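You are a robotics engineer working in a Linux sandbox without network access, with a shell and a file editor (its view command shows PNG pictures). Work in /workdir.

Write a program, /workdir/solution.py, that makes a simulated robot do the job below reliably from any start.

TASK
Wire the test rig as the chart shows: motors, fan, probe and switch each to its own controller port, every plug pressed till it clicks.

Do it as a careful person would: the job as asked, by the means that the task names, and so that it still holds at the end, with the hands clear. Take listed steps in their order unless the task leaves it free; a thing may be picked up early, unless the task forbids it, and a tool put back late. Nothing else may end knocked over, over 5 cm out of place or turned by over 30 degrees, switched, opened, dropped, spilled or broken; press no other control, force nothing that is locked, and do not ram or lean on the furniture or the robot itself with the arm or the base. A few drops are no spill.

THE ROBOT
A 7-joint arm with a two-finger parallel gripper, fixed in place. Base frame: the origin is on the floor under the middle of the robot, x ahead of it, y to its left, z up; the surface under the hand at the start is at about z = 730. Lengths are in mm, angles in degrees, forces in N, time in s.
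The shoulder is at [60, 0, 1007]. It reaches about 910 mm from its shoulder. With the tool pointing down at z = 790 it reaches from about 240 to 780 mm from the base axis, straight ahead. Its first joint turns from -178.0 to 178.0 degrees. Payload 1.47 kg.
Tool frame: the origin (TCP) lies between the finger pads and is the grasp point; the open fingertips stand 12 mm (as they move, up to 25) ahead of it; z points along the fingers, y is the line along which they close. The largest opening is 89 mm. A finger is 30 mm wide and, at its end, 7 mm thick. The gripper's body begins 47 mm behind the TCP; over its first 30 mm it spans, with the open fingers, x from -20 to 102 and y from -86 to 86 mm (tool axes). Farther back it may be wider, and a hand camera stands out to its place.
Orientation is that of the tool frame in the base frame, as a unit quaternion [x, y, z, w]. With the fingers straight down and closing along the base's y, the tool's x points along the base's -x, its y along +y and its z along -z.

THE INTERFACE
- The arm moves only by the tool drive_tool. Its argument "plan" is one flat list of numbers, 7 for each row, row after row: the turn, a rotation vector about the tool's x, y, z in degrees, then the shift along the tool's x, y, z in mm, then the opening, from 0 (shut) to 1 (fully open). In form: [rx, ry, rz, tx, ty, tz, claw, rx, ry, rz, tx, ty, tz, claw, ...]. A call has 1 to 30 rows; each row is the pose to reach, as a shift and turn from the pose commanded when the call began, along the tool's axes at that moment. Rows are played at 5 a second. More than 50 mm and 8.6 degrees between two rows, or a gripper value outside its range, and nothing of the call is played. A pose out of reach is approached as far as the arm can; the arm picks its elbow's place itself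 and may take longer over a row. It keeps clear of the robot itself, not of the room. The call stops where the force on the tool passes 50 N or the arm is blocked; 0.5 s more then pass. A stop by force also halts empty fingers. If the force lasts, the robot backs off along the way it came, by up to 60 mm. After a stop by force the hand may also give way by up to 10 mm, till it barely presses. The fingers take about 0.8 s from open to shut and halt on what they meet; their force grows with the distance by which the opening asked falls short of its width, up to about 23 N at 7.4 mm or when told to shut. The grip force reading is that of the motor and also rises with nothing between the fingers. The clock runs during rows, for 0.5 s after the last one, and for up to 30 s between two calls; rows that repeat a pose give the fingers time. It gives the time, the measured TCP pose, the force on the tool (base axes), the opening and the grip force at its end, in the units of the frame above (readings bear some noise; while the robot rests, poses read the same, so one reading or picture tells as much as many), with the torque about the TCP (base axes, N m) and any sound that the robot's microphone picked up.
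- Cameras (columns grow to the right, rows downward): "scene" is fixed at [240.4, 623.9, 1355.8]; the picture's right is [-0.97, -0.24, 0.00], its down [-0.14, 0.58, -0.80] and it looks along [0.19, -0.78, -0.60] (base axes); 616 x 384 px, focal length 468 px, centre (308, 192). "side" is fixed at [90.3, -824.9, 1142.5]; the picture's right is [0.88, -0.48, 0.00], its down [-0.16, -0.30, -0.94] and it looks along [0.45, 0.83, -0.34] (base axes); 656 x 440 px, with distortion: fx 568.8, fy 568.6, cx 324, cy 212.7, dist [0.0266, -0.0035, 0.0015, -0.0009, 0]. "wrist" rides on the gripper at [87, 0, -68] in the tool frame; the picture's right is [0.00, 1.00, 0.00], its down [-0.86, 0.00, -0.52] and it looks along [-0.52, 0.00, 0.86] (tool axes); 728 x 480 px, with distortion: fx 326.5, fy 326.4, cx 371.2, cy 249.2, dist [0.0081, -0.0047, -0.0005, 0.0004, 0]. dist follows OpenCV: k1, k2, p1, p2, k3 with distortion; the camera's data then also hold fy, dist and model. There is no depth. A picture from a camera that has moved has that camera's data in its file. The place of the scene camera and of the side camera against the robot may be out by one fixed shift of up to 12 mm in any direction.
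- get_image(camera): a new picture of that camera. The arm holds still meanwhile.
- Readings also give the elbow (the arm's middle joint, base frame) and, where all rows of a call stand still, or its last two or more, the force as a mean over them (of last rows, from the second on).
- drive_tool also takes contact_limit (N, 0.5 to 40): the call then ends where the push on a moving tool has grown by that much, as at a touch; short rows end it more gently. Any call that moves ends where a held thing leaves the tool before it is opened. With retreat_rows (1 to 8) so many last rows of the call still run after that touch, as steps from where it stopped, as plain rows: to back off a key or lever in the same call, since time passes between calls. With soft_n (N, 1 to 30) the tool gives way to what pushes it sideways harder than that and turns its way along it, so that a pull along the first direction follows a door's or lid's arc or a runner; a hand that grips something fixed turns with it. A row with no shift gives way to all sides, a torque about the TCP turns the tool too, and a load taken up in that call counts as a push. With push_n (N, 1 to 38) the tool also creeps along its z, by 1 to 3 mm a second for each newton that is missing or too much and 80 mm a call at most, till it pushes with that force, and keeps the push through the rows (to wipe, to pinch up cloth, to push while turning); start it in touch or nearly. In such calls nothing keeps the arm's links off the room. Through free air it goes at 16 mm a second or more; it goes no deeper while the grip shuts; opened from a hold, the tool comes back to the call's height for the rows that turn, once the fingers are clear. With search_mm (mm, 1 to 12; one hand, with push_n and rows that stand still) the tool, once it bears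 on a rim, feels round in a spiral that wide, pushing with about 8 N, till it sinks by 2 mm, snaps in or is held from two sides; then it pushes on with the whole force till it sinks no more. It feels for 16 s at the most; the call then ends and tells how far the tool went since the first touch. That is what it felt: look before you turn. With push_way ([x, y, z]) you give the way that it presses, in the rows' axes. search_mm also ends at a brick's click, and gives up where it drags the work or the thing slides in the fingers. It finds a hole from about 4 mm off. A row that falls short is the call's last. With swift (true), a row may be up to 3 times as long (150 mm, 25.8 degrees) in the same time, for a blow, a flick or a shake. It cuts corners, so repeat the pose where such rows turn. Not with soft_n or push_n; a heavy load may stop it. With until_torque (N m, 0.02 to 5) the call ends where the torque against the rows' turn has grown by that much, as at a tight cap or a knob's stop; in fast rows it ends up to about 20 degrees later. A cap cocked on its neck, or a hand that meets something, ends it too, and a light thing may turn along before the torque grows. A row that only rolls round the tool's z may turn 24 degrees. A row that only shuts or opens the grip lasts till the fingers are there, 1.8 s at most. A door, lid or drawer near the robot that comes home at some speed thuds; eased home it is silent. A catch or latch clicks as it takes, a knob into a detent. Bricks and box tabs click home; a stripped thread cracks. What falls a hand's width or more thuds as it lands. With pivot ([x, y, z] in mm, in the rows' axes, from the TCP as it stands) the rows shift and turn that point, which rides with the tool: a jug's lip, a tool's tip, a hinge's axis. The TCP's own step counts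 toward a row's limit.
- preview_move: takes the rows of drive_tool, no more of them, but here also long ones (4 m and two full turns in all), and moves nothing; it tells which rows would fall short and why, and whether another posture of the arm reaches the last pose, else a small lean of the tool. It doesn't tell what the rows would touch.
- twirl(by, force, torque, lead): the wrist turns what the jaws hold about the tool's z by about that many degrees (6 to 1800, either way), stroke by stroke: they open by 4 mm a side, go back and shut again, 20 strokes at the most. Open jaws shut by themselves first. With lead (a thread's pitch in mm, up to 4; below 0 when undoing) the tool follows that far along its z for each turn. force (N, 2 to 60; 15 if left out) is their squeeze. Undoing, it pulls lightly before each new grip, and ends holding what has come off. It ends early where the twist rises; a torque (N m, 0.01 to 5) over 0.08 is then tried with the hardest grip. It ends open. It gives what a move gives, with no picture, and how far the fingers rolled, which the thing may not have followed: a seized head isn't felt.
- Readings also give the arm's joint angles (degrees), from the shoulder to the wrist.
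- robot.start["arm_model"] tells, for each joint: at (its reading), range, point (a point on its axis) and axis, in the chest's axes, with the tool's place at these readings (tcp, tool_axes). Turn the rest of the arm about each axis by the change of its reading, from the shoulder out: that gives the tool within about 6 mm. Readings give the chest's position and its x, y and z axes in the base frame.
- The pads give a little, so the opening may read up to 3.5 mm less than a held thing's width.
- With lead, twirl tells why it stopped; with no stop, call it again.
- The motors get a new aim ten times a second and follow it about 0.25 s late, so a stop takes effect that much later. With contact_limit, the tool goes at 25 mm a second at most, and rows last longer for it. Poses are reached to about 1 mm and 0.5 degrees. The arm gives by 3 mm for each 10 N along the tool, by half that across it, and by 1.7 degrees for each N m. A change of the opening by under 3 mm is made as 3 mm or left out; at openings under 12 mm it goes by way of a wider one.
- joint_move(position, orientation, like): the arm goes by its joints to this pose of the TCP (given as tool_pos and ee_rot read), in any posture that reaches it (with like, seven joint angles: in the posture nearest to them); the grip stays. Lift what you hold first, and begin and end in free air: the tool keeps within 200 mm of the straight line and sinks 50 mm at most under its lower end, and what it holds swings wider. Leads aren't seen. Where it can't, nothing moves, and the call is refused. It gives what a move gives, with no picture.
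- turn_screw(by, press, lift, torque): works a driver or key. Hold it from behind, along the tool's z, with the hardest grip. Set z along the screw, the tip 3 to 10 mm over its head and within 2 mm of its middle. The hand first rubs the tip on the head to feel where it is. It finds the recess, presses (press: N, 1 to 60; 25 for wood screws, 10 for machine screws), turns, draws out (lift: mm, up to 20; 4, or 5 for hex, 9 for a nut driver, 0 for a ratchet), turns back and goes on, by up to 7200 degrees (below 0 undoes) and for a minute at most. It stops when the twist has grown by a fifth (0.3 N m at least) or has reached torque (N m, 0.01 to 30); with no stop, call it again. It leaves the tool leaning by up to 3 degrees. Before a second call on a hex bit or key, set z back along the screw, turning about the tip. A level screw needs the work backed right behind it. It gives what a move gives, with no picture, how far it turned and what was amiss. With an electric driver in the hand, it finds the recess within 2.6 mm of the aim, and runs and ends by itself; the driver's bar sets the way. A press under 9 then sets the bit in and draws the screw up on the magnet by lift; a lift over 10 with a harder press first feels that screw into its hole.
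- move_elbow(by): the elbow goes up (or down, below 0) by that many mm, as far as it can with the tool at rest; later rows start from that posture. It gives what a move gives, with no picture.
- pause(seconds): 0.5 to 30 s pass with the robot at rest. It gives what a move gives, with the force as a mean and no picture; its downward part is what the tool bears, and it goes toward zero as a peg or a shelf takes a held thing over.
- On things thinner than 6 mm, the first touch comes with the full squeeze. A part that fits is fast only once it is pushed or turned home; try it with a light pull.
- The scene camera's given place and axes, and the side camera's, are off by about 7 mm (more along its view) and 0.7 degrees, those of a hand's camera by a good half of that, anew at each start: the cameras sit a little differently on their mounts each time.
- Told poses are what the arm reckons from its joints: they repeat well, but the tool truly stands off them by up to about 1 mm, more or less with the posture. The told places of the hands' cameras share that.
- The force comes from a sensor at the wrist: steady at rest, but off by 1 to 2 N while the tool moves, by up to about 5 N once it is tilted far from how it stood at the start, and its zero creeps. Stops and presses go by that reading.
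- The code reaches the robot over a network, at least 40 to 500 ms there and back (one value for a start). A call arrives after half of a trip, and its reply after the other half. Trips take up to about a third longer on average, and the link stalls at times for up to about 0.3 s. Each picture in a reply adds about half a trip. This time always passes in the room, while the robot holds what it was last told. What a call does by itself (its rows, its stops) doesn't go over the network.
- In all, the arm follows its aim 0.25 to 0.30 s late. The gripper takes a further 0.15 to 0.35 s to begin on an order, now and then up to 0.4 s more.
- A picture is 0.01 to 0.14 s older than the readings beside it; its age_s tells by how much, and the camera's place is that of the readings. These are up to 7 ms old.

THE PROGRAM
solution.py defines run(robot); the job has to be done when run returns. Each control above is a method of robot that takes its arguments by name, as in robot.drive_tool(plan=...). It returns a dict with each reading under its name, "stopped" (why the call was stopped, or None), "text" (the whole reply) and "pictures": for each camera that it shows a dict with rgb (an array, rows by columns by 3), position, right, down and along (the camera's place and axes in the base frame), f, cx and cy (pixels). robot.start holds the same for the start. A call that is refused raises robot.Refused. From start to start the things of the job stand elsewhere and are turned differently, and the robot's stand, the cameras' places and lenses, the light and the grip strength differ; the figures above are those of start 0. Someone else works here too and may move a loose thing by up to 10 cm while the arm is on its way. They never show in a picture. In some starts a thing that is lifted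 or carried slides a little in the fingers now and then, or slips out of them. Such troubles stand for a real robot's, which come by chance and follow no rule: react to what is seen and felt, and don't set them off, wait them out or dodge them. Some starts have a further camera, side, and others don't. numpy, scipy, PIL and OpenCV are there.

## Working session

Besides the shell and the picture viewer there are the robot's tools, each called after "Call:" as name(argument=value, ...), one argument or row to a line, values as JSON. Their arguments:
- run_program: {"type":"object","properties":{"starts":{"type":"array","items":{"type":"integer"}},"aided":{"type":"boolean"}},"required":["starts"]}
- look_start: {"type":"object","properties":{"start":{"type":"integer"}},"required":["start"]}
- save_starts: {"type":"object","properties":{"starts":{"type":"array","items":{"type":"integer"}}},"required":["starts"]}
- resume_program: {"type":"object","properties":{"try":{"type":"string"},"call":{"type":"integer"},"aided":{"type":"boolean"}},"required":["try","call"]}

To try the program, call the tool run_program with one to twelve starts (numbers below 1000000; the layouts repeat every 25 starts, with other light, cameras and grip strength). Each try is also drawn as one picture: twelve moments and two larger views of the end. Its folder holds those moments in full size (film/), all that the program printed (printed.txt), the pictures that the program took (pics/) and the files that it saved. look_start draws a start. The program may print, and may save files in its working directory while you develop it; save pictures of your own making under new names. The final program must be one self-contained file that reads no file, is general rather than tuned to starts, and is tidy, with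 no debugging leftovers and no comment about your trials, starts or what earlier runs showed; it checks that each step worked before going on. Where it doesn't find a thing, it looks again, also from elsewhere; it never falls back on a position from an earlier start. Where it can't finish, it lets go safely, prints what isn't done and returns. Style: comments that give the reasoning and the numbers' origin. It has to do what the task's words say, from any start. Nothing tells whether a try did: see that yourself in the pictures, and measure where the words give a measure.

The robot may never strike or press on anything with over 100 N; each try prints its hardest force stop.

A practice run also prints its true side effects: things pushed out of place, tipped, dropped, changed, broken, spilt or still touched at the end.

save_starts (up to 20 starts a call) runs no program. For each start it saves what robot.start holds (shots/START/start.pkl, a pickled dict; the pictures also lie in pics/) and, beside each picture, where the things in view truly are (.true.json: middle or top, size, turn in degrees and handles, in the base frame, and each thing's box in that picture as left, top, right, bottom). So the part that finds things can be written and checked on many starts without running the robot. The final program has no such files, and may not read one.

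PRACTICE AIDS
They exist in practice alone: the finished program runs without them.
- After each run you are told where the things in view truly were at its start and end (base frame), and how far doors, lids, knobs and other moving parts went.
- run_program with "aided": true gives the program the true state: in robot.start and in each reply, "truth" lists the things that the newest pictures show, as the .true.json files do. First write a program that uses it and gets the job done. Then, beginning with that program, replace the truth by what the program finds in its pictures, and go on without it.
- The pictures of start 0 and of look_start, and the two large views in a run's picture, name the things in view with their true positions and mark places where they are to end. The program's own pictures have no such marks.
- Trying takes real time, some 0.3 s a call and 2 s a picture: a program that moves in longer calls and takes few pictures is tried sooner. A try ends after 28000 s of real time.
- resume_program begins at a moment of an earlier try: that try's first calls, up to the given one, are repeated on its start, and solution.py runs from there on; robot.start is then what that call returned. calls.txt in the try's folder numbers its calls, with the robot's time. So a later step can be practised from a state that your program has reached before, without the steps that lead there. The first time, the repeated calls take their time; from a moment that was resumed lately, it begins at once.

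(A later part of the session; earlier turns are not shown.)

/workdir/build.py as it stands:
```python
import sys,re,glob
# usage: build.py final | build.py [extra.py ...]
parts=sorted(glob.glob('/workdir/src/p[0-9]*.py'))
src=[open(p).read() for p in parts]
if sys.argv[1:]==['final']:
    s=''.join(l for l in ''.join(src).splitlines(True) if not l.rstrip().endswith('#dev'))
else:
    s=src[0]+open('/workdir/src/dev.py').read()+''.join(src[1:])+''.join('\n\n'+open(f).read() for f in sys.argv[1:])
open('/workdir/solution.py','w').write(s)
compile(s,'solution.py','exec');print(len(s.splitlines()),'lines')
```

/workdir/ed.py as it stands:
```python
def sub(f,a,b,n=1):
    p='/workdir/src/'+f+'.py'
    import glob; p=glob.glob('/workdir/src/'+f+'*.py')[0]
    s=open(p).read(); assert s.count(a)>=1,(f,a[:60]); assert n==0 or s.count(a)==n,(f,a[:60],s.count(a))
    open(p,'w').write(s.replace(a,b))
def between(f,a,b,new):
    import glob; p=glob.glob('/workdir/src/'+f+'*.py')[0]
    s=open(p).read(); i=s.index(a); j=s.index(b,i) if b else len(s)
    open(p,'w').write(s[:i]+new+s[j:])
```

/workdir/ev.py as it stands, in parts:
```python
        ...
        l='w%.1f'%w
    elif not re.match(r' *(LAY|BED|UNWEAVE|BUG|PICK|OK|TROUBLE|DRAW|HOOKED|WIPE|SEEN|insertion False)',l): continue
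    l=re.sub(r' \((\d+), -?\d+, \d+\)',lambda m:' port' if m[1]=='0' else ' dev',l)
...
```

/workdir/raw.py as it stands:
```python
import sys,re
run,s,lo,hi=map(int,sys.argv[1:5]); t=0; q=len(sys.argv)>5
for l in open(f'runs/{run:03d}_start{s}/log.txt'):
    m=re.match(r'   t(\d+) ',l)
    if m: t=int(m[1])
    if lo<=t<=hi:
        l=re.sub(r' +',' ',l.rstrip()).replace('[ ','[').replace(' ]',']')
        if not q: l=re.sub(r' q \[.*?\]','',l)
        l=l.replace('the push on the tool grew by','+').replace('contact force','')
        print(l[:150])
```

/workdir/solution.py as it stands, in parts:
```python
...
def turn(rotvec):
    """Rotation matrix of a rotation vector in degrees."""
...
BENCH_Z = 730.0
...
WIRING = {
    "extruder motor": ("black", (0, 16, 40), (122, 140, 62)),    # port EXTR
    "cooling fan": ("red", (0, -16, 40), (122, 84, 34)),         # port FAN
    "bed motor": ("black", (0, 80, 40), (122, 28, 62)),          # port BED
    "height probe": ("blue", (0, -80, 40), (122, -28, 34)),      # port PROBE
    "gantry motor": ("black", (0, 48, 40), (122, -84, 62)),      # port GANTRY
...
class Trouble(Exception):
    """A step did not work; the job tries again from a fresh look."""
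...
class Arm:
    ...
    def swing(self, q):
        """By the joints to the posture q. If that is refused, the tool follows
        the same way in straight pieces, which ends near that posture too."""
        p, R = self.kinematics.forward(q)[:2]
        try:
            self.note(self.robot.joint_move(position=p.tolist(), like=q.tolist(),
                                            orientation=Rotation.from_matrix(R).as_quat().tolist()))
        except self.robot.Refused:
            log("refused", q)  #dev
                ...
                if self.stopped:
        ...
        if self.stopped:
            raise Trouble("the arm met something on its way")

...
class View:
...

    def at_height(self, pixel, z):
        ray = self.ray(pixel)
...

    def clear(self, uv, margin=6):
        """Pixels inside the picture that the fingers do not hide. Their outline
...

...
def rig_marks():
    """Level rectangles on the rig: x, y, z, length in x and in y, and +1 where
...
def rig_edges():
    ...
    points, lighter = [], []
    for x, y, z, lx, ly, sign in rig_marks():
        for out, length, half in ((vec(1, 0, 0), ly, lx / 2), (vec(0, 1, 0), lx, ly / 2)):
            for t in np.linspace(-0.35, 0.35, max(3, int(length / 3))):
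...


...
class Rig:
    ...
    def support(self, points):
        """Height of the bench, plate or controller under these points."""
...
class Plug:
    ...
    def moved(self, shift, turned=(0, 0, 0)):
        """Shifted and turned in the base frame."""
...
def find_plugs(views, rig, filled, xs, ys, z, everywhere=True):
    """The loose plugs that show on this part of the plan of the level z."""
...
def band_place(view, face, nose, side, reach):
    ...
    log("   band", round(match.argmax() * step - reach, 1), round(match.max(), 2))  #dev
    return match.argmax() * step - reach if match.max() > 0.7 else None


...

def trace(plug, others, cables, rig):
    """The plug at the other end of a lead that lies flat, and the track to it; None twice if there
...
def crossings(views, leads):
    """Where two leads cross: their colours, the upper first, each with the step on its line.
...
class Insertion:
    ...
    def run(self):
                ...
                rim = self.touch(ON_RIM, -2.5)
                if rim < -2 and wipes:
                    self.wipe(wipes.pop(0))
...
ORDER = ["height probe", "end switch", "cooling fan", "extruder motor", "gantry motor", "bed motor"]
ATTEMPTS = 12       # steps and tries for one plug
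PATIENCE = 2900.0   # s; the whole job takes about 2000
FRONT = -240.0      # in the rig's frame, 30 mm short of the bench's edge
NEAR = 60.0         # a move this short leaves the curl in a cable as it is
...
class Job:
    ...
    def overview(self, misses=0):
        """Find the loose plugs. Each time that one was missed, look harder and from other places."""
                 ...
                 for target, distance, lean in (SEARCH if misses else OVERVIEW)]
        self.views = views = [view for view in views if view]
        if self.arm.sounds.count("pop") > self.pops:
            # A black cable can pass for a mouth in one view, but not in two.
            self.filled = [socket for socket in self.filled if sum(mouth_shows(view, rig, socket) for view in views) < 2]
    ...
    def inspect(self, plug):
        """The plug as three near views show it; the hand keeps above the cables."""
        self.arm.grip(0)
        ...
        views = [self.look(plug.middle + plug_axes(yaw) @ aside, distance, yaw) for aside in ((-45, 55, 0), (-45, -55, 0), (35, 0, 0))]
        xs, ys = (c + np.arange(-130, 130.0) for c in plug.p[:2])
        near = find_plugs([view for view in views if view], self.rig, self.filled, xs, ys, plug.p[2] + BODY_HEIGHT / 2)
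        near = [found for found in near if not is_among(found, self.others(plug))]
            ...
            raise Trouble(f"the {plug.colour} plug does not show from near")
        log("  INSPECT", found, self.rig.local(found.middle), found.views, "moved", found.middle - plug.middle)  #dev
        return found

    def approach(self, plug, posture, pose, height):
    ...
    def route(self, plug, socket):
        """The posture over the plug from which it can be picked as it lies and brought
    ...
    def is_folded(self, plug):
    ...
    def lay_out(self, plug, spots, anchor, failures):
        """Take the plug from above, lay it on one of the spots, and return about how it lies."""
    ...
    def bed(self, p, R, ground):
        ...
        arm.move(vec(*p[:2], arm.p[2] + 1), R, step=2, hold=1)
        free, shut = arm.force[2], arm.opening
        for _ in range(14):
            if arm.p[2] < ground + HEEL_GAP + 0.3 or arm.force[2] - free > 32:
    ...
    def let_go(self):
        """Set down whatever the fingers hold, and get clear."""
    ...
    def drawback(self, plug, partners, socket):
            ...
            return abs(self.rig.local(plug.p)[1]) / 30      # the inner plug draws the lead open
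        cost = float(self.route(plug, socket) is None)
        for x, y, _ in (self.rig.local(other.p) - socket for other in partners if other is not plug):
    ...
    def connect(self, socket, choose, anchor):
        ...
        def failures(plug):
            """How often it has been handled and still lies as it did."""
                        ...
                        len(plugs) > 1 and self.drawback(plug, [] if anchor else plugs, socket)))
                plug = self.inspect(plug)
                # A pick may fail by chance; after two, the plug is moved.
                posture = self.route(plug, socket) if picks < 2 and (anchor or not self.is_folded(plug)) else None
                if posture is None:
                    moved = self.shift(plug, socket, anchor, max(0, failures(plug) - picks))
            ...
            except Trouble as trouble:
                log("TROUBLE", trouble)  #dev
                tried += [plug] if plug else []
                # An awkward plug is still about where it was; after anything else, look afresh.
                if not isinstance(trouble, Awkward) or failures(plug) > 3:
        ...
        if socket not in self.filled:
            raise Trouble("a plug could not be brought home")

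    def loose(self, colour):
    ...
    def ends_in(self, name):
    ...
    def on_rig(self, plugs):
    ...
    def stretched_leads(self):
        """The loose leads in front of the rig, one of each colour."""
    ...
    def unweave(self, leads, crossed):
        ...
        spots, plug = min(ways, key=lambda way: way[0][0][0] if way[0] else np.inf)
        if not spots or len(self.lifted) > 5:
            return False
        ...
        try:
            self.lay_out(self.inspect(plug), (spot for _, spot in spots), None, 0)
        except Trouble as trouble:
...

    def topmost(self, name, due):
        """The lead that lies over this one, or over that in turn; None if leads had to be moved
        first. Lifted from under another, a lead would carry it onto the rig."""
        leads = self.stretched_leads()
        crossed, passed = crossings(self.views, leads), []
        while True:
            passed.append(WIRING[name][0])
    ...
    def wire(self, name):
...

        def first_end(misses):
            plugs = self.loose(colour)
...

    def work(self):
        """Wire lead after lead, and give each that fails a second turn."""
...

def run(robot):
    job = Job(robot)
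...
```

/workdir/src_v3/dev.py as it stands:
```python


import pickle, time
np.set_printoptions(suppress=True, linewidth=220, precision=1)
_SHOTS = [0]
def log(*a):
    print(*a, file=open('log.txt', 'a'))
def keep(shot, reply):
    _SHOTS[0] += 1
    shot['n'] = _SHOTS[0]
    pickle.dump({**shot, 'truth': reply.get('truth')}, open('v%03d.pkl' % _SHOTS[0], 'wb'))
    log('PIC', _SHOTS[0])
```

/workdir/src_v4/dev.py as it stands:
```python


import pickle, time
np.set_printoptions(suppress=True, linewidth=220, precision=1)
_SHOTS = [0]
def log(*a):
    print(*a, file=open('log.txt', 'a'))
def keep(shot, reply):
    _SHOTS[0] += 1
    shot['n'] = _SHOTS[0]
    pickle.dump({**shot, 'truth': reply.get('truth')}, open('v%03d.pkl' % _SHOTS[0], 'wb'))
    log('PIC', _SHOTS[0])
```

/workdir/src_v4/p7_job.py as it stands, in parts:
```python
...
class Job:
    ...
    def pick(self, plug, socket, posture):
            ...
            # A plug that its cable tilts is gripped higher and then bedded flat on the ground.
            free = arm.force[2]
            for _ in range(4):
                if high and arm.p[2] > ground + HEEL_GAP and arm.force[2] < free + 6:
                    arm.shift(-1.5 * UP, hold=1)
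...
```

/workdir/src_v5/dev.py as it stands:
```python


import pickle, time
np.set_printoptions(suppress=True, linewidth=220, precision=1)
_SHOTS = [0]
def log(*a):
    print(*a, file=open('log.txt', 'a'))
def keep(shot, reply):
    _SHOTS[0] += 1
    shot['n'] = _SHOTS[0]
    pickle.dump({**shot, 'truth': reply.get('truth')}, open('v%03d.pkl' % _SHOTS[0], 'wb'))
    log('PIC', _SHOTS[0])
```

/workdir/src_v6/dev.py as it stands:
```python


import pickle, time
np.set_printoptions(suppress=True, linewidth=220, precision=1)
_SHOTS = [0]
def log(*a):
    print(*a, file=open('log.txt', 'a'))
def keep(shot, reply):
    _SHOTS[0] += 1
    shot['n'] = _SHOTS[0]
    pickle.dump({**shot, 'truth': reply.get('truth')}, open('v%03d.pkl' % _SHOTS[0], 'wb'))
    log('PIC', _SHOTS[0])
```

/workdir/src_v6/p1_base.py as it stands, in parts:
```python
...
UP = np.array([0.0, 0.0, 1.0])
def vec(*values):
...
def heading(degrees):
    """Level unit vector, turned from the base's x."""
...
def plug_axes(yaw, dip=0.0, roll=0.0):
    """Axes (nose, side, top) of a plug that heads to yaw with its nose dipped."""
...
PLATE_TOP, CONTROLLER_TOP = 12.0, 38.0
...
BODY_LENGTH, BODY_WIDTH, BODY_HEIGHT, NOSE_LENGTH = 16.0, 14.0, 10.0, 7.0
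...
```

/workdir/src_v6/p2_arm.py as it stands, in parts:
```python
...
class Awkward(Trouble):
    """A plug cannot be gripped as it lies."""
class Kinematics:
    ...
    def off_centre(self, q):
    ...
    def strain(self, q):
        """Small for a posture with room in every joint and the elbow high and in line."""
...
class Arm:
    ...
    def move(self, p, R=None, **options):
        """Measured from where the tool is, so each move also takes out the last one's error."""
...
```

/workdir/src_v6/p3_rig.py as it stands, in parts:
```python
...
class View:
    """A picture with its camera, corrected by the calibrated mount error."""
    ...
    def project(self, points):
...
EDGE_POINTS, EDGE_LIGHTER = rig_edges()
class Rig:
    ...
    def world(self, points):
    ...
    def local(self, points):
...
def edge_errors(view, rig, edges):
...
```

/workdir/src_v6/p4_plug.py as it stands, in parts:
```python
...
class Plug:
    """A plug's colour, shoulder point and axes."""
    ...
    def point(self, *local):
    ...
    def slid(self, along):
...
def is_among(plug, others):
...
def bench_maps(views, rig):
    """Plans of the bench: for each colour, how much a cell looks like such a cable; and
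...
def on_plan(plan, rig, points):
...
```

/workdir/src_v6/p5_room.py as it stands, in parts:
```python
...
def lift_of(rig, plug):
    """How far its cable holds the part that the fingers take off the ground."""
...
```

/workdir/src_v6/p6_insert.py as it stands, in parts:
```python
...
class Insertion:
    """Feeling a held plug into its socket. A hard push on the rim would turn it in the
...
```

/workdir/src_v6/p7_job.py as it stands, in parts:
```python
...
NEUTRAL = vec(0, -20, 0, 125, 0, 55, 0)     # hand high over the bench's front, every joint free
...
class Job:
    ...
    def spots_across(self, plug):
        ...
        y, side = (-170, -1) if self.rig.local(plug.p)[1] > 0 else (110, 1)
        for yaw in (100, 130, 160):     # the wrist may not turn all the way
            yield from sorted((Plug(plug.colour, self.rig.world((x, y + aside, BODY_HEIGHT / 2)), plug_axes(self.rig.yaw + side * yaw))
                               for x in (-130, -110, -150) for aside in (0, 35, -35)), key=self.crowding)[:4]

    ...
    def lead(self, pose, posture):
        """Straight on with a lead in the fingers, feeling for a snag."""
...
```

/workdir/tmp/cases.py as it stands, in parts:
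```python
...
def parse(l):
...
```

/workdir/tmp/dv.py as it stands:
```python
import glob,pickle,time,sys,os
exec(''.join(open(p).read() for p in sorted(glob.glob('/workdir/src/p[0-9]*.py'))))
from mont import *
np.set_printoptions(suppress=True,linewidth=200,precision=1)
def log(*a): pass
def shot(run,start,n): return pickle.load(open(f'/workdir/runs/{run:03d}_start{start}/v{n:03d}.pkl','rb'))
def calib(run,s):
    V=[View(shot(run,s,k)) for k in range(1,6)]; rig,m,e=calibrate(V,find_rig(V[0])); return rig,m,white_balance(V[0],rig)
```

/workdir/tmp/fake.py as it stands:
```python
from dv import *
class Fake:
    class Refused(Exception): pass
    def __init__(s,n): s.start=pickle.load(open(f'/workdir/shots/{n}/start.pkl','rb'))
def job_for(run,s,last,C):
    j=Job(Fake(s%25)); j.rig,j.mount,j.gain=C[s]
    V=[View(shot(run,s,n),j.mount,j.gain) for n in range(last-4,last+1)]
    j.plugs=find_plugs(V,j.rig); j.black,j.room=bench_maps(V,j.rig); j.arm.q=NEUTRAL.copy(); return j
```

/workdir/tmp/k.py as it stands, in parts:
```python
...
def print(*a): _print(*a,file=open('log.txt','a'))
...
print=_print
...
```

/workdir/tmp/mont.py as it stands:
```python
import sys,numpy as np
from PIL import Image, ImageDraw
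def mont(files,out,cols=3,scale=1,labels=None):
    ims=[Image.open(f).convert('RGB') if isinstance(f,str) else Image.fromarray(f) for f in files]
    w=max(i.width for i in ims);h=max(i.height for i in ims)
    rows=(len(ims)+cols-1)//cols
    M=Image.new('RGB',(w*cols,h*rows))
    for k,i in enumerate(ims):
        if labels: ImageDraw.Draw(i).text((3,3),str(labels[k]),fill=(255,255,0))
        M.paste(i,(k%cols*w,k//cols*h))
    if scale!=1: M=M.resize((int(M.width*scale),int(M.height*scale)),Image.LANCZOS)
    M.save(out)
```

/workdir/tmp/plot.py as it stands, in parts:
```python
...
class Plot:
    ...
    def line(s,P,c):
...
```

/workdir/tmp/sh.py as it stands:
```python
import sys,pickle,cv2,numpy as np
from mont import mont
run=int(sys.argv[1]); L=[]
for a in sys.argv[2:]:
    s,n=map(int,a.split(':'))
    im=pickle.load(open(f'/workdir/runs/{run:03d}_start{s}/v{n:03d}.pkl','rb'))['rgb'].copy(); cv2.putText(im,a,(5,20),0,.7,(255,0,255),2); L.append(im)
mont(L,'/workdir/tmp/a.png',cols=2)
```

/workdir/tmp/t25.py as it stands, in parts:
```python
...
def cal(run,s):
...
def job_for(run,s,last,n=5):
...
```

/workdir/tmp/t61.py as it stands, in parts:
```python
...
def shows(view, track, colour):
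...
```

```bash
cd /workdir; python build.py >/dev/null; cd tmp; cat > t72.py <<'E'
from t25 import *
import re
def f(a):
    run,s=a; rig,m,g=cal(run,s); out=[]; last=0; cur=None
    for l in open(f'/workdir/runs/{run:03d}_start{s}/log.txt'):
        if l.startswith('PIC '): last=int(l.split()[1])
        if l.startswith('PICK'):
            q=re.match(r'PICK <(\w+) \[(.*?)\] y(\S+) d(\S+) r(\S+)',l)
            mid=np.array(q[2].split(),float); y,d,r=map(float,q.groups()[2:])
            plug=Plug(q[1],mid,plug_axes(y,d,r)).slid(8)
            V=[View(shot(run,s,k),m,g) for k in range(last-2,last+1)]
            cab,room=bench_maps(V,rig); C=np.max(list(cab.values()),0)
            pts=plug.p+np.array([[(x,sg*yy,0) for yy in np.arange(9.5,22,1.0) for sg in (1,-1)] for x in (-19,-16,-13,-10)])@plug_axes(y).T
            v=on_plan(C,rig,pts)
            cur=[s,last,q[1],round(float(np.sort(v.max(1))[-2]),2),'',rig.local(mid).round()[:2].tolist(),d,r]; out.append(cur)
        if l.startswith('TROUBLE') and cur and not cur[4]: cur[4]=l[8:40]
        if l.startswith('SEATED') and cur and not cur[4]: cur[4]='OK'
    return out
if __name__=='__main__':
    L=[(27,int(d.split('start')[-1])) for d in sorted(glob.glob('/workdir/runs/027_start*'))]
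    with Pool(2) as p: R=sum(p.map(f,L),[])
    R.sort(key=lambda r:-r[3])
    for k,r in enumerate(R):
        if k<32 or r[4]!='OK': print(k,*r)
    print(len(R),np.percentile([r[3] for r in R],[25,50,75]))
E
OMP_NUM_THREADS=1 python t72.py
```

```text
0 81 65 yellow 1.0 something lies under the fingers [-195.0, 224.0] 2.0 -0.0
1 81 70 yellow 1.0 something lies under the fingers [-195.0, 224.0] 3.0 0.0
2 81 92 red 1.0 the arm met something on its way [-185.0, -155.0] 1.0 1.0
3 81 103 red 1.0 the arm met something on its way [-177.0, -149.0] -0.0 2.0
4 86 55 yellow 1.0 something lies under the fingers [-196.0, 162.0] 1.0 -0.0
5 86 60 yellow 1.0 something lies under the fingers [-196.0, 163.0] -3.0 -0.0
6 87 14 blue 1.0 something lies under the fingers [-90.0, -217.0] 0.0 -1.0
7 87 19 blue 1.0 something lies under the fingers [-90.0, -217.0] 1.0 -0.0
8 91 48 black 1.0 something lies under the fingers [-74.0, -142.0] -0.0 -2.0
9 91 53 black 1.0 something lies under the fingers [-74.0, -142.0] 0.0 -1.0
10 81 145 black 0.81 OK [-72.0, -94.0] -0.0 2.0
11 91 145 red 0.71 OK [-205.0, -157.0] 1.0 -1.0
12 87 128 black 0.7 OK [-182.0, 242.0] 1.0 0.0
13 94 89 red 0.64 OK [-218.0, -225.0] 1.0 -1.0
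14 91 111 blue 0.62 OK [-160.0, -338.0] -0.0 -48.0
15 82 63 black 0.6 OK [-84.0, -272.0] -0.0 -7.0
16 83 81 yellow 0.6 OK [-86.0, -303.0] 2.0 -1.0
17 99 94 red 0.6 OK [-214.0, -164.0] 1.0 0.0
18 83 207 black 0.56 OK [-188.0, -168.0] 1.0 21.0
19 75 110 yellow 0.54 OK [-184.0, -273.0] 2.0 0.0
20 82 116 red 0.53 OK [-177.0, 221.0] -2.0 2.0
21 77 191 black 0.52 OK [-127.0, -180.0] -0.0 49.0
22 83 168 black 0.52 OK [-192.0, -195.0] 2.0 17.0
23 83 105 black 0.51 OK [-181.0, 254.0] 2.0 -0.0
24 75 149 black 0.5 OK [-192.0, -191.0] 1.0 26.0
25 77 118 red 0.5 OK [-172.0, -236.0] -2.0 0.0
26 91 172 black 0.5 OK [-189.0, 139.0] 1.0 1.0
27 99 14 blue 0.5 OK [-61.0, -292.0] -0.0 0.0
28 99 196 black 0.5 OK [-188.0, -168.0] -2.0 22.0
29 86 118 black 0.49 OK [-193.0, 229.0] 2.0 2.0
30 82 194 black 0.48 OK [-188.0, -167.0] -0.0 46.0
31 94 152 black 0.48 OK [-192.0, -192.0] 2.0 29.0
92 87 164 black 0.34 the fingers did not shut on the  [-150.0, -207.0] 18.0 27.0
122 91 104 blue 0.29 the blue plug did not go in
 [-166.0, -342.0] -0.0 -0.0
124 75 31 blue 0.28 the fingers did not shut on the  [-86.0, 195.0] 2.0 2.0
146 81 199 black 0.23 the black plug did not go in
 [-186.0, -192.0] -0.0 0.0
147 83 51 blue 0.23 the fingers did not shut on the  [-93.0, 202.0] 0.0 4.0
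159 [0.3 0.4 0.4]
```

```bash
cd /workdir; python raw.py 27 91 1020 1060 | grep -E "touch|band|offset|press.*push [1-9][0-9]|grip|insertion|WIPE" | cut -c1-70; echo; python raw.py 27 81 1660 1840 | grep -E "touch|band|offset|grip|insertion|WIPE" | cut -c1-70; cd tmp;  python sh.py 27 91:107 91:108 81:202 81:203
```

```text
 band 8.0 0.71
 rig offset [0.46, -0.03, 0.28] 208 222
 touch (0, 3.2) depth 7.3 push 9.0
 insertion False (-0.3, 0) 0

 band -0.1 0.98
 rig offset [-0.31, -0.4, 0.09] 168 182
 touch (0, 3.2) depth -1.8 push 6.7
 touch (-0.3, 0) depth -2.0 push 5.2
 touch (-1.8, 0) depth -1.8 push 5.5
 touch (1.2, 0) depth -2.3 push 5.1
 touch (-3.3, 0) depth -2.2 push 6.9
 touch (-0.3, 1.3) depth -2.0 push 5.1
 touch (-0.3, -1.3) depth -1.9 push 6.4
 touch (2.7, 0) depth -2.2 push 5.2
 touch (-4.8, 0) depth 0.4 push 5.5
 touch (0, 3.2) depth 3.0 push 7.0
 touch (-1.8, 1.3) depth 3.3 push 5.2
 touch (-1.8, -1.3) depth 3.8 push 5.6
 touch (0, 3.2) depth 3.9 push 7.8
 insertion False (1.2, 1.3) 2
```

View /workdir/tmp/a.png

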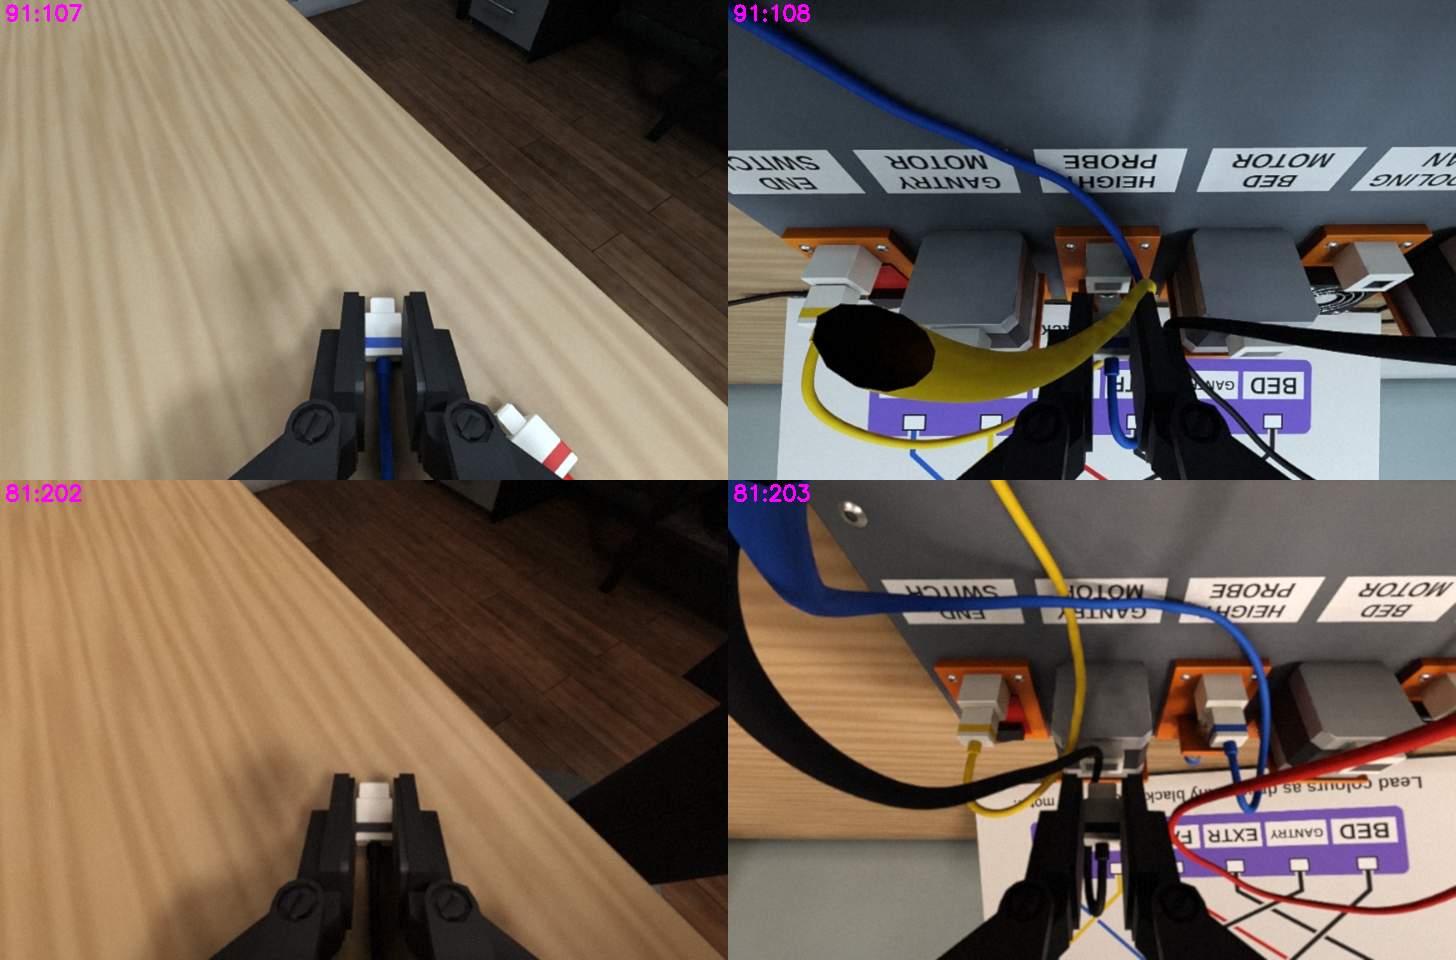

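```bash
cd /workdir; cat > tmp/t73.py <<'E'
import glob,re,numpy as np
B=[];R=[]
for f in sorted(glob.glob('/workdir/runs/02[1367]_start*/log.txt')):
    L=[l for l in open(f) if not re.match(r'   t\d+ ',l) and 'press' not in l]
    for i,l in enumerate(L):
        if 'rig offset' in l:
            b=L[i-1].split(); rest=L[i+1:]; k=next((k for k,x in enumerate(rest) if 'insertion' in x),None)
            if k is None: continue
            rest=rest[:k+1]; T=[x for x in rest if 'touch' in x]
            if not T: continue
            d=float(T[0].split('depth')[1].split()[0])
            R.append((d,f.split('/')[3],len(T),sum('WIPE' in x for x in rest),rest[-1].split()[1],b[1:]))
R.sort()
print(len(R),np.percentile([r[0] for r in R],[5,10,25,50,75,90,95]))
for r in R:
    if -3<r[0]<-0.75 or r[0]>2: print(*r)
print('--')
for r in R:
    try:
        if float(r[5][1])<0.86 or abs(float(r[5][0]))>1.8: print(*r)
    except Exception as e: pass
E
python tmp/t73.py
```

```text
384 [-0.485 -0.3    0.     0.3    0.5    0.9    1.1  ]
-2.8 027_start91 3 1 True ['2.3', '0.96']
-2.6 023_start33 3 2 False ['0.0', '0.98']
-2.6 027_start77 3 1 True ['0.0', '0.97']
-2.6 027_start99 3 1 True ['0.1', '0.97']
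-2.2 023_start26 4 2 True ['0.4', '0.98']
-1.8 027_start81 13 0 False ['-0.1', '0.98']
-1.7 023_start36 2 0 True ['0.7', '0.96']
-1.6 026_start69 2 0 True ['-0.4', '0.96']
-1.6 027_start87 5 0 True ['1.8', '0.96']
-1.2 021_start22 3 0 False ['-1.4', '0.91']
-1.2 023_start31 6 0 True ['1.1', '0.98']
-1.0 027_start89 2 0 True ['-0.5', '0.94']
-0.9 027_start91 6 0 True ['0.4', '0.99']
-0.8 023_start35 2 0 True ['0.0', '0.96']
2.1 023_start28 6 0 False ['-0.5', '0.98']
2.1 023_start37 3 0 False ['0.4', '0.97']
2.3 026_start56 6 0 False ['-0.3', '0.95']
2.5 023_start31 5 0 False ['-0.4', '0.95']
5.3 026_start58 1 0 False ['-0.5', '0.94']
5.4 026_start58 1 0 False ['0.3', '0.94']
7.3 027_start91 1 0 False ['8.0', '0.71']
--
-2.8 027_start91 3 1 True ['2.3', '0.96']
-0.4 023_start36 2 0 True ['-2.7', '0.94']
-0.3 023_start27 3 0 True ['-0.5', '0.79']
0.0 023_start27 2 0 True ['-0.4', '0.79']
0.4 021_start15 2 0 True ['1.9', '0.98']
0.5 026_start54 9 0 False ['2.6', '0.98']
0.9 021_start18 2 0 True ['-0.2', '0.85']
1.1 027_start87 2 0 True ['1.6', '0.72']
1.4 021_start17 4 0 True ['3.0', '0.96']
7.3 027_start91 1 0 False ['8.0', '0.71']
```

```bash
cd /workdir; python - <<'E'
from ed import *
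sub('p4','if match.max() > 0.7 else None','if match.max() > 0.75 else None')
sub('p6','''                if rim < -2 and wipes:''','''                if rim < -1.5 and wipes:''')
sub('p4','''def trace(plug, others, cables, rig):''','''def is_hemmed(plug, cables, rig):
    """Whether a cable runs where the fingers come down beside a plug on the bench. They
    would stand on it, or take it along."""
    beside = [[(x, side * y, 0) for y in np.arange(9.5, 22) for side in (1, -1)] for x in (-19, -16, -13, -10)]
    points = plug.p + beside @ plug_axes(plug.yaw).T
    likest = np.max([on_plan(plan, rig, points) for plan in cables.values()], (0, 2))
    # A cable reads 1, the plug's own shadow up to 0.8.
    return (likest > 0.9).sum() > 1 and (rig.support(points) == BENCH_Z).all()


def trace(plug, others, cables, rig):''')
sub('p7','''        """The plug as three near views show it; the hand keeps above the cables."""''','''        """The plug as three near views show it, and those views; the hand keeps above the cables."""''')
sub('p7','''        xs, ys = (c + np.arange(-130, 130.0) for c in plug.p[:2])
        near = find_plugs([view for view in views if view], self.rig''','''        views = [view for view in views if view]
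        xs, ys = (c + np.arange(-130, 130.0) for c in plug.p[:2])
        near = find_plugs(views, self.rig''')
sub('p7','''"moved", found.middle - plug.middle)  #dev
        return found
''','''"moved", found.middle - plug.middle)  #dev
        return found, views
''')
sub('p7','self.lay_out(self.inspect(plug), (spot','self.lay_out(self.inspect(plug)[0], (spot')
sub('p7','''                plug = self.inspect(plug)
                # A pick may fail by chance; after two, the plug is moved.
                posture = self.route(plug, socket) if picks < 2 and (anchor or not self.is_folded(plug)) else None
''','''                plug, views = self.inspect(plug)
                folded = anchor is None and self.is_folded(plug)
                hemmed = failures(plug) < 2 and is_hemmed(plug, bench_maps(views, self.rig)[0], self.rig)
                if hemmed: log("HEMMED")  #dev
                # A pick may fail by chance; after two, the plug is moved.
                posture = None if folded or hemmed or picks > 1 else self.route(plug, socket)
''')
sub('p7','''        cost = float(self.route(plug, socket) is None)''','''        cost = float(is_hemmed(plug, self.cables, self.rig) or self.route(plug, socket) is None)''')
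sub('p2','raise Trouble("the arm met something on its way")','raise Trouble(f"a move was stopped ({self.stopped})")',0)
E
sed -i 's/|WIPE|SEEN/|WIPE|HEMMED|SEEN/' ev.py
python build.py final; cat > tmp/unused.py <<'E'
import ast,re,collections
s=open('/workdir/solution.py').read(); t=ast.parse(s)
words=collections.Counter(re.findall(r'\w+',re.sub(r'#.*','',s)))
for n in ast.walk(t):
    names=[]
    if isinstance(n,(ast.FunctionDef,ast.ClassDef)): names=[n.name]
    elif isinstance(n,ast.Name) and isinstance(n.ctx,ast.Store): names=[n.id]
    elif isinstance(n,ast.Attribute) and isinstance(n.ctx,ast.Store): names=[n.attr]
    elif isinstance(n,(ast.Import,ast.ImportFrom)): names=[a.asname or a.name for a in n.names]
    for x in names:
        if words[x]<2: print('once',x,n.lineno)
for f in ast.walk(t):
    if isinstance(f,ast.FunctionDef):
        st={n.id for n in ast.walk(f) if isinstance(n,ast.Name) and isinstance(n.ctx,ast.Store)}|{a.arg for a in f.args.args}
        ld={n.id for n in ast.walk(f) if isinstance(n,ast.Name) and isinstance(n.ctx,ast.Load)}
        if st-ld-{'_','self'}: print('local',f.name,st-ld-{'_','self'})
print('long',[(i+1,len(l)) for i,l in enumerate(s.splitlines()) if len(l)>125])
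print([l for l in s.splitlines() if re.search(r'\blog\(|keep\(|#dev|\bopen\(',l) and 'np.log(' not in l])
E
python tmp/unused.py
```

```text
1881 lines
once at_height 305
local find_rig {'sign'}
local bed {'shut'}
local first_end {'misses'}
long [(152, 139), (495, 128), (499, 129), (688, 126), (1064, 126), (1256, 127), (1320, 135), (1342, 127), (1370, 126), (1428, 135), (1626, 128), (1771, 129), (1859, 126)]
[]
```

```bash
cd /workdir; python - <<'E'
from ed import *
sub('p1','import re\n','''"""Wire the test rig as its chart shows.

The hand camera finds the rig and is calibrated on it. Then, lead by lead, one plug goes
into its controller port and the other into its device: a plug is found in several views,
laid out on free bench if it cannot be gripped as it lies, picked with a leaning hand, turned
nose down, and felt into its socket. It counts as home only when its click is heard.

Lengths are in mm, angles in degrees, forces in N.
"""
import re
''')
between('p3','    def at_height(self','    def clear(self','')
sub('p3','for x, y, z, lx, ly, sign in rig_marks():\n            on_plate','for x, y, z, lx, ly, _ in rig_marks():\n            on_plate')
sub('p7','''        free, shut = arm.force[2], arm.opening
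''','''        free = arm.force[2]
        shut = arm.opening  #dev
''')
sub('p7','def first_end(misses):','def first_end(_):')
sub('p7','PATIENCE = 2900.0   # s; the whole job takes about 2000','PATIENCE = 4000.0   # s; twelve plugs take about half of that')
between('p7','    def work(self):','def run(robot):','''    def due(self, turns):
        """The leads that can be taken up now, the most urgent first."""
        # With two black leads half wired, their loose ends could not be told apart.
        begun = [WIRING[name][0] for name in ORDER if self.ends_in(name) == 1]
        due = [name for name in ORDER if turns[name] < 2 and self.ends_in(name) == (WIRING[name][0] in begun)]
        # A lead that has been dragged onto the rig is in the others' way.
        return sorted(due, key=lambda name: (turns[name], -self.ends_in(name), not self.on_rig(self.loose(WIRING[name][0]))))

    def work(self):
        """Wire lead after lead, and give each that fails a second turn."""
        turns = dict.fromkeys(ORDER, 0)
        for _ in range(2 * len(ORDER) + LIFTS + 2):
            try:
                if self.stale:
                    self.overview(misses=int(self.arm.sounds.count("pop") > self.pops))
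                due = self.due(turns)
                if not due or self.arm.time > PATIENCE:
                    return
                name = due[0] if self.ends_in(due[0]) else self.topmost(due)
                if name:
                    turns[name] += 1
                    log("WIRE", name, round(self.arm.time))  #dev
                    self.wire(name)
            except Trouble as trouble:
                print(f"Trouble: {trouble}.")
                self.let_go()


''')
sub('p7','''    def topmost(self, name, due):
        """The lead that lies over this one, or over that in turn; None if leads had to be moved
        first. Lifted from under another, a lead would carry it onto the rig."""
        leads = self.stretched_leads()
        crossed, passed = crossings(self.views, leads), []
''','''    def topmost(self, due):
        """The first lead, or the one that lies over it, or over that in turn; None if leads had
        to be moved first. Lifted from under another, a lead would carry it onto the rig."""
        leads = self.stretched_leads()
        name, crossed, passed = due[0], crossings(self.views, leads), []
''')
sub('p7','len(self.lifted) > 5','len(self.lifted) >= LIFTS')
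sub('p7','''ATTEMPTS = 12       # steps and tries for one plug
''','''ATTEMPTS = 12       # steps and tries for one plug
LIFTS = 6           # moves to undo a weave; four leads make six pairs
''')
sub('p7','''        try:
            self.lay_out(self.inspect(plug)[0], (spot for _, spot in spots), None, 0)
        except Trouble as trouble:
            log("TROUBLE", trouble)  #dev
            self.let_go()
        return True''','''        self.lay_out(self.inspect(plug)[0], (spot for _, spot in spots), None, 0)
        return True''')
sub('p7','''                print(f"Trouble: {trouble}.")
''','''                log("TROUBLE", trouble)  #dev
                print(f"Trouble: {trouble}.")
''')
sub('p7','raise Trouble("a plug could not be brought home")','raise Trouble(f"no plug could be brought home in the socket at {socket}")')
E
python build.py final; awk 'length>122 {print FILENAME": "FNR": "$0}' solution.py
```

```text
1887 lines
solution.py: 161:         refused = np.maximum(0, -25 - second) / 15 * (third > 10) + np.interp(abs(first), (85, 95, 120, 150), (0, 1, 1, 4)) * (second > 30)
solution.py: 500:             return np.concatenate([edge_errors(view, rig, edges) for view, edges in zip(views, found)] + [(x - start) / spread])
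solution.py: 504:     shares = [(abs(edge_errors(view, rig, edges)) < 0.8).sum() / max(200, view.clear(view.project(rig.world(EDGE_POINTS))).sum())
solution.py: 693:             P, across, normals = now.p + points[facing] @ now.axes.T, lighter[facing] @ now.axes.T, faces[facing] @ now.axes.T
solution.py: 943:     return boxes + [(x - 8, x + 8, y - 8, y + 8, z + 5) for x, y, z in (rig.local(plug.point(-5, 0, 0)) for plug in lying)]
solution.py: 1069:     for tilt, skew, opening in product({0, np.clip(plug.dip, -20, 40) * (abs(plug.dip) > 8)}, (0, -20, 20), (30, 24, 18, 13)):
solution.py: 1262:             for vias in ([b], [a], [upright], [NEUTRAL], [a, b], [NEUTRAL, b], [a, NEUTRAL], [a, upright, b], [a, NEUTRAL, b]):
solution.py: 1326:         views = [self.look(plug.middle + plug_axes(yaw) @ aside, distance, yaw) for aside in ((-45, 55, 0), (-45, -55, 0), (35, 0, 0))]
solution.py: 1348:         if not arm.move(p + 60 * UP, R, step=20, contact_limit=8) or not arm.move(p + height * UP, R, step=5, contact_limit=8):
solution.py: 1376:         low = lift_of(self.rig, plug) < 5.5 + 0.25 * max(plug.dip, 0) and self.rig.support(plug.middle) <= BENCH_Z + PLATE_TOP
solution.py: 1424:         return max(0, 28 - on_plan(self.room, self.rig, np.array([spot.point(-5, 0, 0), spot.point(-22, 0, 0)])).min()) / 4
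solution.py: 1434:             yield from sorted((Plug(plug.colour, self.rig.world((x, y + aside, BODY_HEIGHT / 2)), plug_axes(self.rig.yaw + side * yaw))
solution.py: 1632:                 ways.append((self.kinematics.strain(np.array(chain)).max() + abs(chain[-1] - arm.q).max() / 200, facing, poses))
solution.py: 1777:         over, under = ([abs(end * len(line) - step) for colour, step in side if colour == lead.colour] for side in zip(*crossed))
solution.py: 1790:             spot = Plug(plug.colour, vec(*line[free], BENCH_Z + BODY_HEIGHT / 2) + (free + 8) * heading(yaw), plug_axes(yaw))
solution.py: 1856:         return sorted(due, key=lambda name: (turns[name], -self.ends_in(name), not self.on_rig(self.loose(WIRING[name][0]))))
```

```bash
cd /workdir; python - <<'E'
from ed import *
sub('p2','''        refused = np.maximum(0, -25 - second) / 15 * (third > 10) + np.interp(abs(first), (85, 95, 120, 150), (0, 1, 1, 4)) * (second > 30)
        return (self.off_centre(q) ** 6).sum(-1) + (third / 150) ** 2 + low + refused''','''        back = np.maximum(0, -25 - second) / 15 * (third > 10)
        out = np.interp(abs(first), (85, 95, 120, 150), (0, 1, 1, 4)) * (second > 30)
        return (self.off_centre(q) ** 6).sum(-1) + (third / 150) ** 2 + low + back + out''')
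sub('p3','''            return np.concatenate([edge_errors(view, rig, edges) for view, edges in zip(views, found)] + [(x - start) / spread])''',
'''            prior = (x - start) / spread
            return np.concatenate([edge_errors(view, rig, edges) for view, edges in zip(views, found)] + [prior])''')
sub('p3','''    shares = [(abs(edge_errors(view, rig, edges)) < 0.8).sum() / max(200, view.clear(view.project(rig.world(EDGE_POINTS))).sum())
              for view, edges in zip(views, found)]
    return rig, x[3:], min(shares)''','''    met = [(abs(edge_errors(view, rig, edges)) < 0.8).sum() for view, edges in zip(views, found)]
    visible = [view.clear(view.project(rig.world(EDGE_POINTS))).sum() for view in views]
    return rig, x[3:], (met / np.maximum(visible, 200)).min()''')
sub('p4','''            P, across, normals = now.p + points[facing] @ now.axes.T, lighter[facing] @ now.axes.T, faces[facing] @ now.axes.T
''','''            P = now.p + points[facing] @ now.axes.T
            across, normals = lighter[facing] @ now.axes.T, faces[facing] @ now.axes.T
''')
sub('p5','''    return boxes + [(x - 8, x + 8, y - 8, y + 8, z + 5) for x, y, z in (rig.local(plug.point(-5, 0, 0)) for plug in lying)]''',
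'''    heads = (rig.local(plug.point(-5, 0, 0)) for plug in lying)
    return boxes + [(x - 8, x + 8, y - 8, y + 8, z + 5) for x, y, z in heads]''')
sub('p5','''    for tilt, skew, opening in product({0, np.clip(plug.dip, -20, 40) * (abs(plug.dip) > 8)}, (0, -20, 20), (30, 24, 18, 13)):''',
'''    tilts = {0, np.clip(plug.dip, -20, 40) * (abs(plug.dip) > 8)}
    for tilt, skew, opening in product(tilts, (0, -20, 20), (30, 24, 18, 13)):''')
sub('p7','''[a, b], [NEUTRAL, b], [a, NEUTRAL], [a, upright, b], [a, NEUTRAL, b]):''','''[a, b], [NEUTRAL, b], [a, NEUTRAL],
                         [a, upright, b], [a, NEUTRAL, b]):''')
sub('p7','''distance, yaw) for aside in ((-45, 55, 0)''','''distance, yaw)
                 for aside in ((-45, 55, 0)''')
sub('p7','''        if not arm.move(p + 60 * UP, R, step=20, contact_limit=8) or not arm.move(p + height * UP, R, step=5, contact_limit=8):
            raise Awkward(f"something is in the hand's way over the {plug.colour} plug")''','''        for over, step in ((60, 20), (height, 5)):
            if not arm.move(p + over * UP, R, step=step, contact_limit=8):
                raise Awkward(f"something is in the hand's way over the {plug.colour} plug")''')
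sub('p7','''        low = lift_of(self.rig, plug) < 5.5 + 0.25 * max(plug.dip, 0) and self.rig.support(plug.middle) <= BENCH_Z + PLATE_TOP
        if not low or''','''        afloat = lift_of(self.rig, plug) >= 5.5 + 0.25 * max(plug.dip, 0)
        on_controller = self.rig.support(plug.middle) > BENCH_Z + PLATE_TOP
        if afloat or on_controller or''')
sub('p7','''        return max(0, 28 - on_plan(self.room, self.rig, np.array([spot.point(-5, 0, 0), spot.point(-22, 0, 0)])).min()) / 4''',
'''        room = on_plan(self.room, self.rig, np.array([spot.point(-5, 0, 0), spot.point(-22, 0, 0)]))
        return max(0, 28 - room.min()) / 4''')
sub('p7','''        for yaw in (100, 130, 160):     # the wrist may not turn all the way
            yield from sorted((Plug(plug.colour, self.rig.world((x, y + aside, BODY_HEIGHT / 2)), plug_axes(self.rig.yaw + side * yaw))
                               for x in (-130, -110, -150) for aside in (0, 35, -35)), key=self.crowding)[:4]''',
'''        places = [self.rig.world((x, y + aside, BODY_HEIGHT / 2)) for x in (-130, -110, -150) for aside in (0, 35, -35)]
        for yaw in (100, 130, 160):     # the wrist may not turn all the way
            spots = [Plug(plug.colour, p, plug_axes(self.rig.yaw + side * yaw)) for p in places]
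            yield from sorted(spots, key=self.crowding)[:4]''')
sub('p7','''                ways.append((self.kinematics.strain(np.array(chain)).max() + abs(chain[-1] - arm.q).max() / 200, facing, poses))''',
'''                cost = self.kinematics.strain(np.array(chain)).max() + abs(chain[-1] - arm.q).max() / 200
                ways.append((cost, facing, poses))''')
sub('p7','''if colour == lead.colour] for side in zip(*crossed))''','''if colour == lead.colour]
                       for side in zip(*crossed))''')
sub('p7','''            spot = Plug(plug.colour, vec(*line[free], BENCH_Z + BODY_HEIGHT / 2) + (free + 8) * heading(yaw), plug_axes(yaw))
            x, y, _ = self.rig.local(spot.p)''','''            p = vec(*line[free], BENCH_Z + BODY_HEIGHT / 2) + (free + 8) * heading(yaw)
            spot, (x, y, _) = Plug(plug.colour, p, plug_axes(yaw)), self.rig.local(p)''')
sub('p7','''        return sorted(due, key=lambda name: (turns[name], -self.ends_in(name), not self.on_rig(self.loose(WIRING[name][0]))))''',
'''        dragged = {name for name in due if self.on_rig(self.loose(WIRING[name][0]))}
        return sorted(due, key=lambda name: (turns[name], -self.ends_in(name), name not in dragged))''')
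E
python build.py final; python tmp/unused.py; python build.py; cd tmp; cat sim.py; cat fake.py
```

```text
1901 lines
long []
[]
1953 lines
# dry run of the motion code against a kinematic stand-in, to catch plain errors
from cases import *
class Dry(Fake):
    def __init__(s,n):
        Fake.__init__(s,n); s.K=Kinematics(s.start); s.q=vec(*s.start['joint angles']); s.op=0; s.t=0; s.p,s.R=s.K.forward(s.q)[:2]; s.width=14
    def reply(s): s.t+=1; return dict(tool_pos=s.p,ee_rot=Rotation.from_matrix(s.R).as_quat(),contact_force=[0,0,0],opening=s.op,time=s.t,**{'joint angles':s.q})
    def drive_tool(s,plan,**k):
        r=np.reshape(plan,(-1,7)); assert len(r)<=30; r=r[-1]; s.p=s.p+s.R@r[3:6]; s.R=s.R@turn(r[:3]); s.op=max(r[6]*89,s.width); s.q=s.K.inverse(s.p,s.R,s.q[None],20)[0][0]; return s.reply()
    def joint_move(s,position,orientation,like): s.q=vec(*like); s.p,s.R=s.K.forward(s.q)[:2]; return s.reply()
run,st,last,T,P=pickle.load(open('tr_12.pkl','rb')); j0=job_for(run,st,last)
j=Job(Dry(12)); j.rig,j.plugs,j.cables,j.room,j.views=j0.rig,j0.plugs,j0.cables,j0.room,j0.V
Job.view=lambda s:None; refind_plug=lambda v,p:p; Job.inspect=lambda s,p:p; Grip.measured=lambda s,v,r:s; rig_offset=lambda v,r:np.zeros(3)
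import dv; dv.refind_plug=refind_plug; dv.rig_offset=rig_offset
print(j.topmost('height probe',ORDER), j.topmost('cooling fan',ORDER), j.lifted)
b=j.loose('blue')[0]
for d,r in ((0,0),(21,0),(-16,0),(5,25),(20,-45)):
    p=Plug('blue',b.p,plug_axes(b.yaw,d,r)); q=j.route(p,WIRING['height probe'][1]); j.arm.robot.width=10 if p.on_side else 14
    try: j.plug_in(p,WIRING['height probe'][1],q)
    except Trouble as t: print(d,r,t); j.let_go()
print([round(j.drawback(p,j.loose('red'),WIRING['cooling fan'][1]),1) for p in j.loose('red')])
from dv import *
class Fake:
    class Refused(Exception): pass
    def __init__(s,n): s.start=pickle.load(open(f'/workdir/shots/{n}/start.pkl','rb'))
def job_for(run,s,last,C):
    j=Job(Fake(s%25)); j.rig,j.mount,j.gain=C[s]
    V=[View(shot(run,s,n),j.mount,j.gain) for n in range(last-4,last+1)]
    j.plugs=find_plugs(V,j.rig); j.black,j.room=bench_maps(V,j.rig); j.arm.q=NEUTRAL.copy(); return j
```

```bash
cd /workdir/tmp; python - <<'E'
s=open('sim.py').read()
s=s.replace("Job.inspect=lambda s,p:p","Job.inspect=lambda s,p:(p,j0.V)").replace("j.topmost('height probe',ORDER), j.topmost('cooling fan',ORDER)","j.topmost(ORDER), j.topmost(ORDER[2:]+ORDER[:2])")
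s+='''
P0=list(j0.plugs)
def ov(s,misses=0): s.plugs=[p for p in P0 if not is_among(p,gone)]; s.stale=False
gone=[]; Job.overview=ov; Insertion.run=lambda s:True
old=Job.plug_in
def pi(s,plug,socket,posture): old(s,plug,socket,posture); gone.append(plug)
Job.plug_in=pi; j.arm.robot.width=14; j.lifted=[]; j.stale=True
dv.log=lambda *a: a[0] in ('WIRE','TROUBLE','BUG','HEMMED','UNWEAVE') and print(*a)
t=time.time(); j.work(); print(len(j.filled),time.time()-t)
'''
open('sim.py','w').write(s)
E
timeout 500 python sim.py 2>&1 | cut -c1-160 | uniq -c | tail -40
cat > t74.py <<'E'
from t25 import *
for s in (77,78,81,83,87,91,94,82,86,89,75,99):
    j=job_for(27,s,11); print(s,[(p.colour,j.rig.local(p.middle)[:2].round().tolist()) for p in j.plugs if is_hemmed(p,j.cables,j.rig)])
E
python t74.py
```

```text
      1 height probe None [<black [ 346.9 -124.5  735.3] y-97 d4 r-0 s0.95>]
      1 0 0 the blue plug did not go in
      1 21 0 the blue plug did not go in
      1 -16 0 the blue plug did not go in
      1 5 25 the blue plug did not go in
      1 20 -45 the blue plug did not go in
      1 [np.float64(1.0), np.float64(1.6)]
      1 WIRE height probe 209
      1 HEMMED
      1 WIRE end switch 265
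      1 UNWEAVE black [np.float64(-7.8), np.float64(-7.7), np.float64(-6.9)]
      1 UNWEAVE red [np.float64(-5.3), np.float64(-2.2), np.float64(0.2)]
      1 UNWEAVE black [np.float64(0.2), np.float64(0.3), np.float64(1.1)]
      1 UNWEAVE red [np.float64(2.7), np.float64(5.8), np.float64(8.2)]
      1 UNWEAVE black [np.float64(8.2), np.float64(8.3), np.float64(9.1)]
      1 UNWEAVE red [np.float64(10.7), np.float64(13.8), np.float64(16.2)]
      1 WIRE extruder motor 399
      1 WIRE cooling fan 440
      2 TROUBLE the red plug cannot reach its socket in this grip
      1 WIRE gantry motor 540
      1 TROUBLE no plug could be brought home in the socket at (0, 48, 40)
      1 Trouble: no plug could be brought home in the socket at (0, 48, 40).
      1 WIRE bed motor 755
      1 TROUBLE no plug could be brought home in the socket at (0, 80, 40)
      1 Trouble: no plug could be brought home in the socket at (0, 80, 40).
      1 WIRE gantry motor 968
      1 TROUBLE no plug could be brought home in the socket at (0, 48, 40)
      1 Trouble: no plug could be brought home in the socket at (0, 48, 40).
      1 WIRE bed motor 1181
      1 TROUBLE no plug could be brought home in the socket at (0, 80, 40)
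      1 Trouble: no plug could be brought home in the socket at (0, 80, 40).
      1 8 87.05521655082703
77 [('blue', [-95.0, -147.0])]
78 [('black', [-147.0, 148.0])]
81 [('black', [-176.0, 179.0]), ('red', [-185.0, -150.0])]
83 []
87 [('blue', [-90.0, -216.0])]
91 []
94 [('red', [-216.0, -211.0])]
82 []
86 [('yellow', [-194.0, 154.0])]
89 []
75 [('black', [-187.0, 119.0])]
99 []
```

```bash
cd /workdir; python build.py; cp -r src src_v7
```

```text
1953 lines
```

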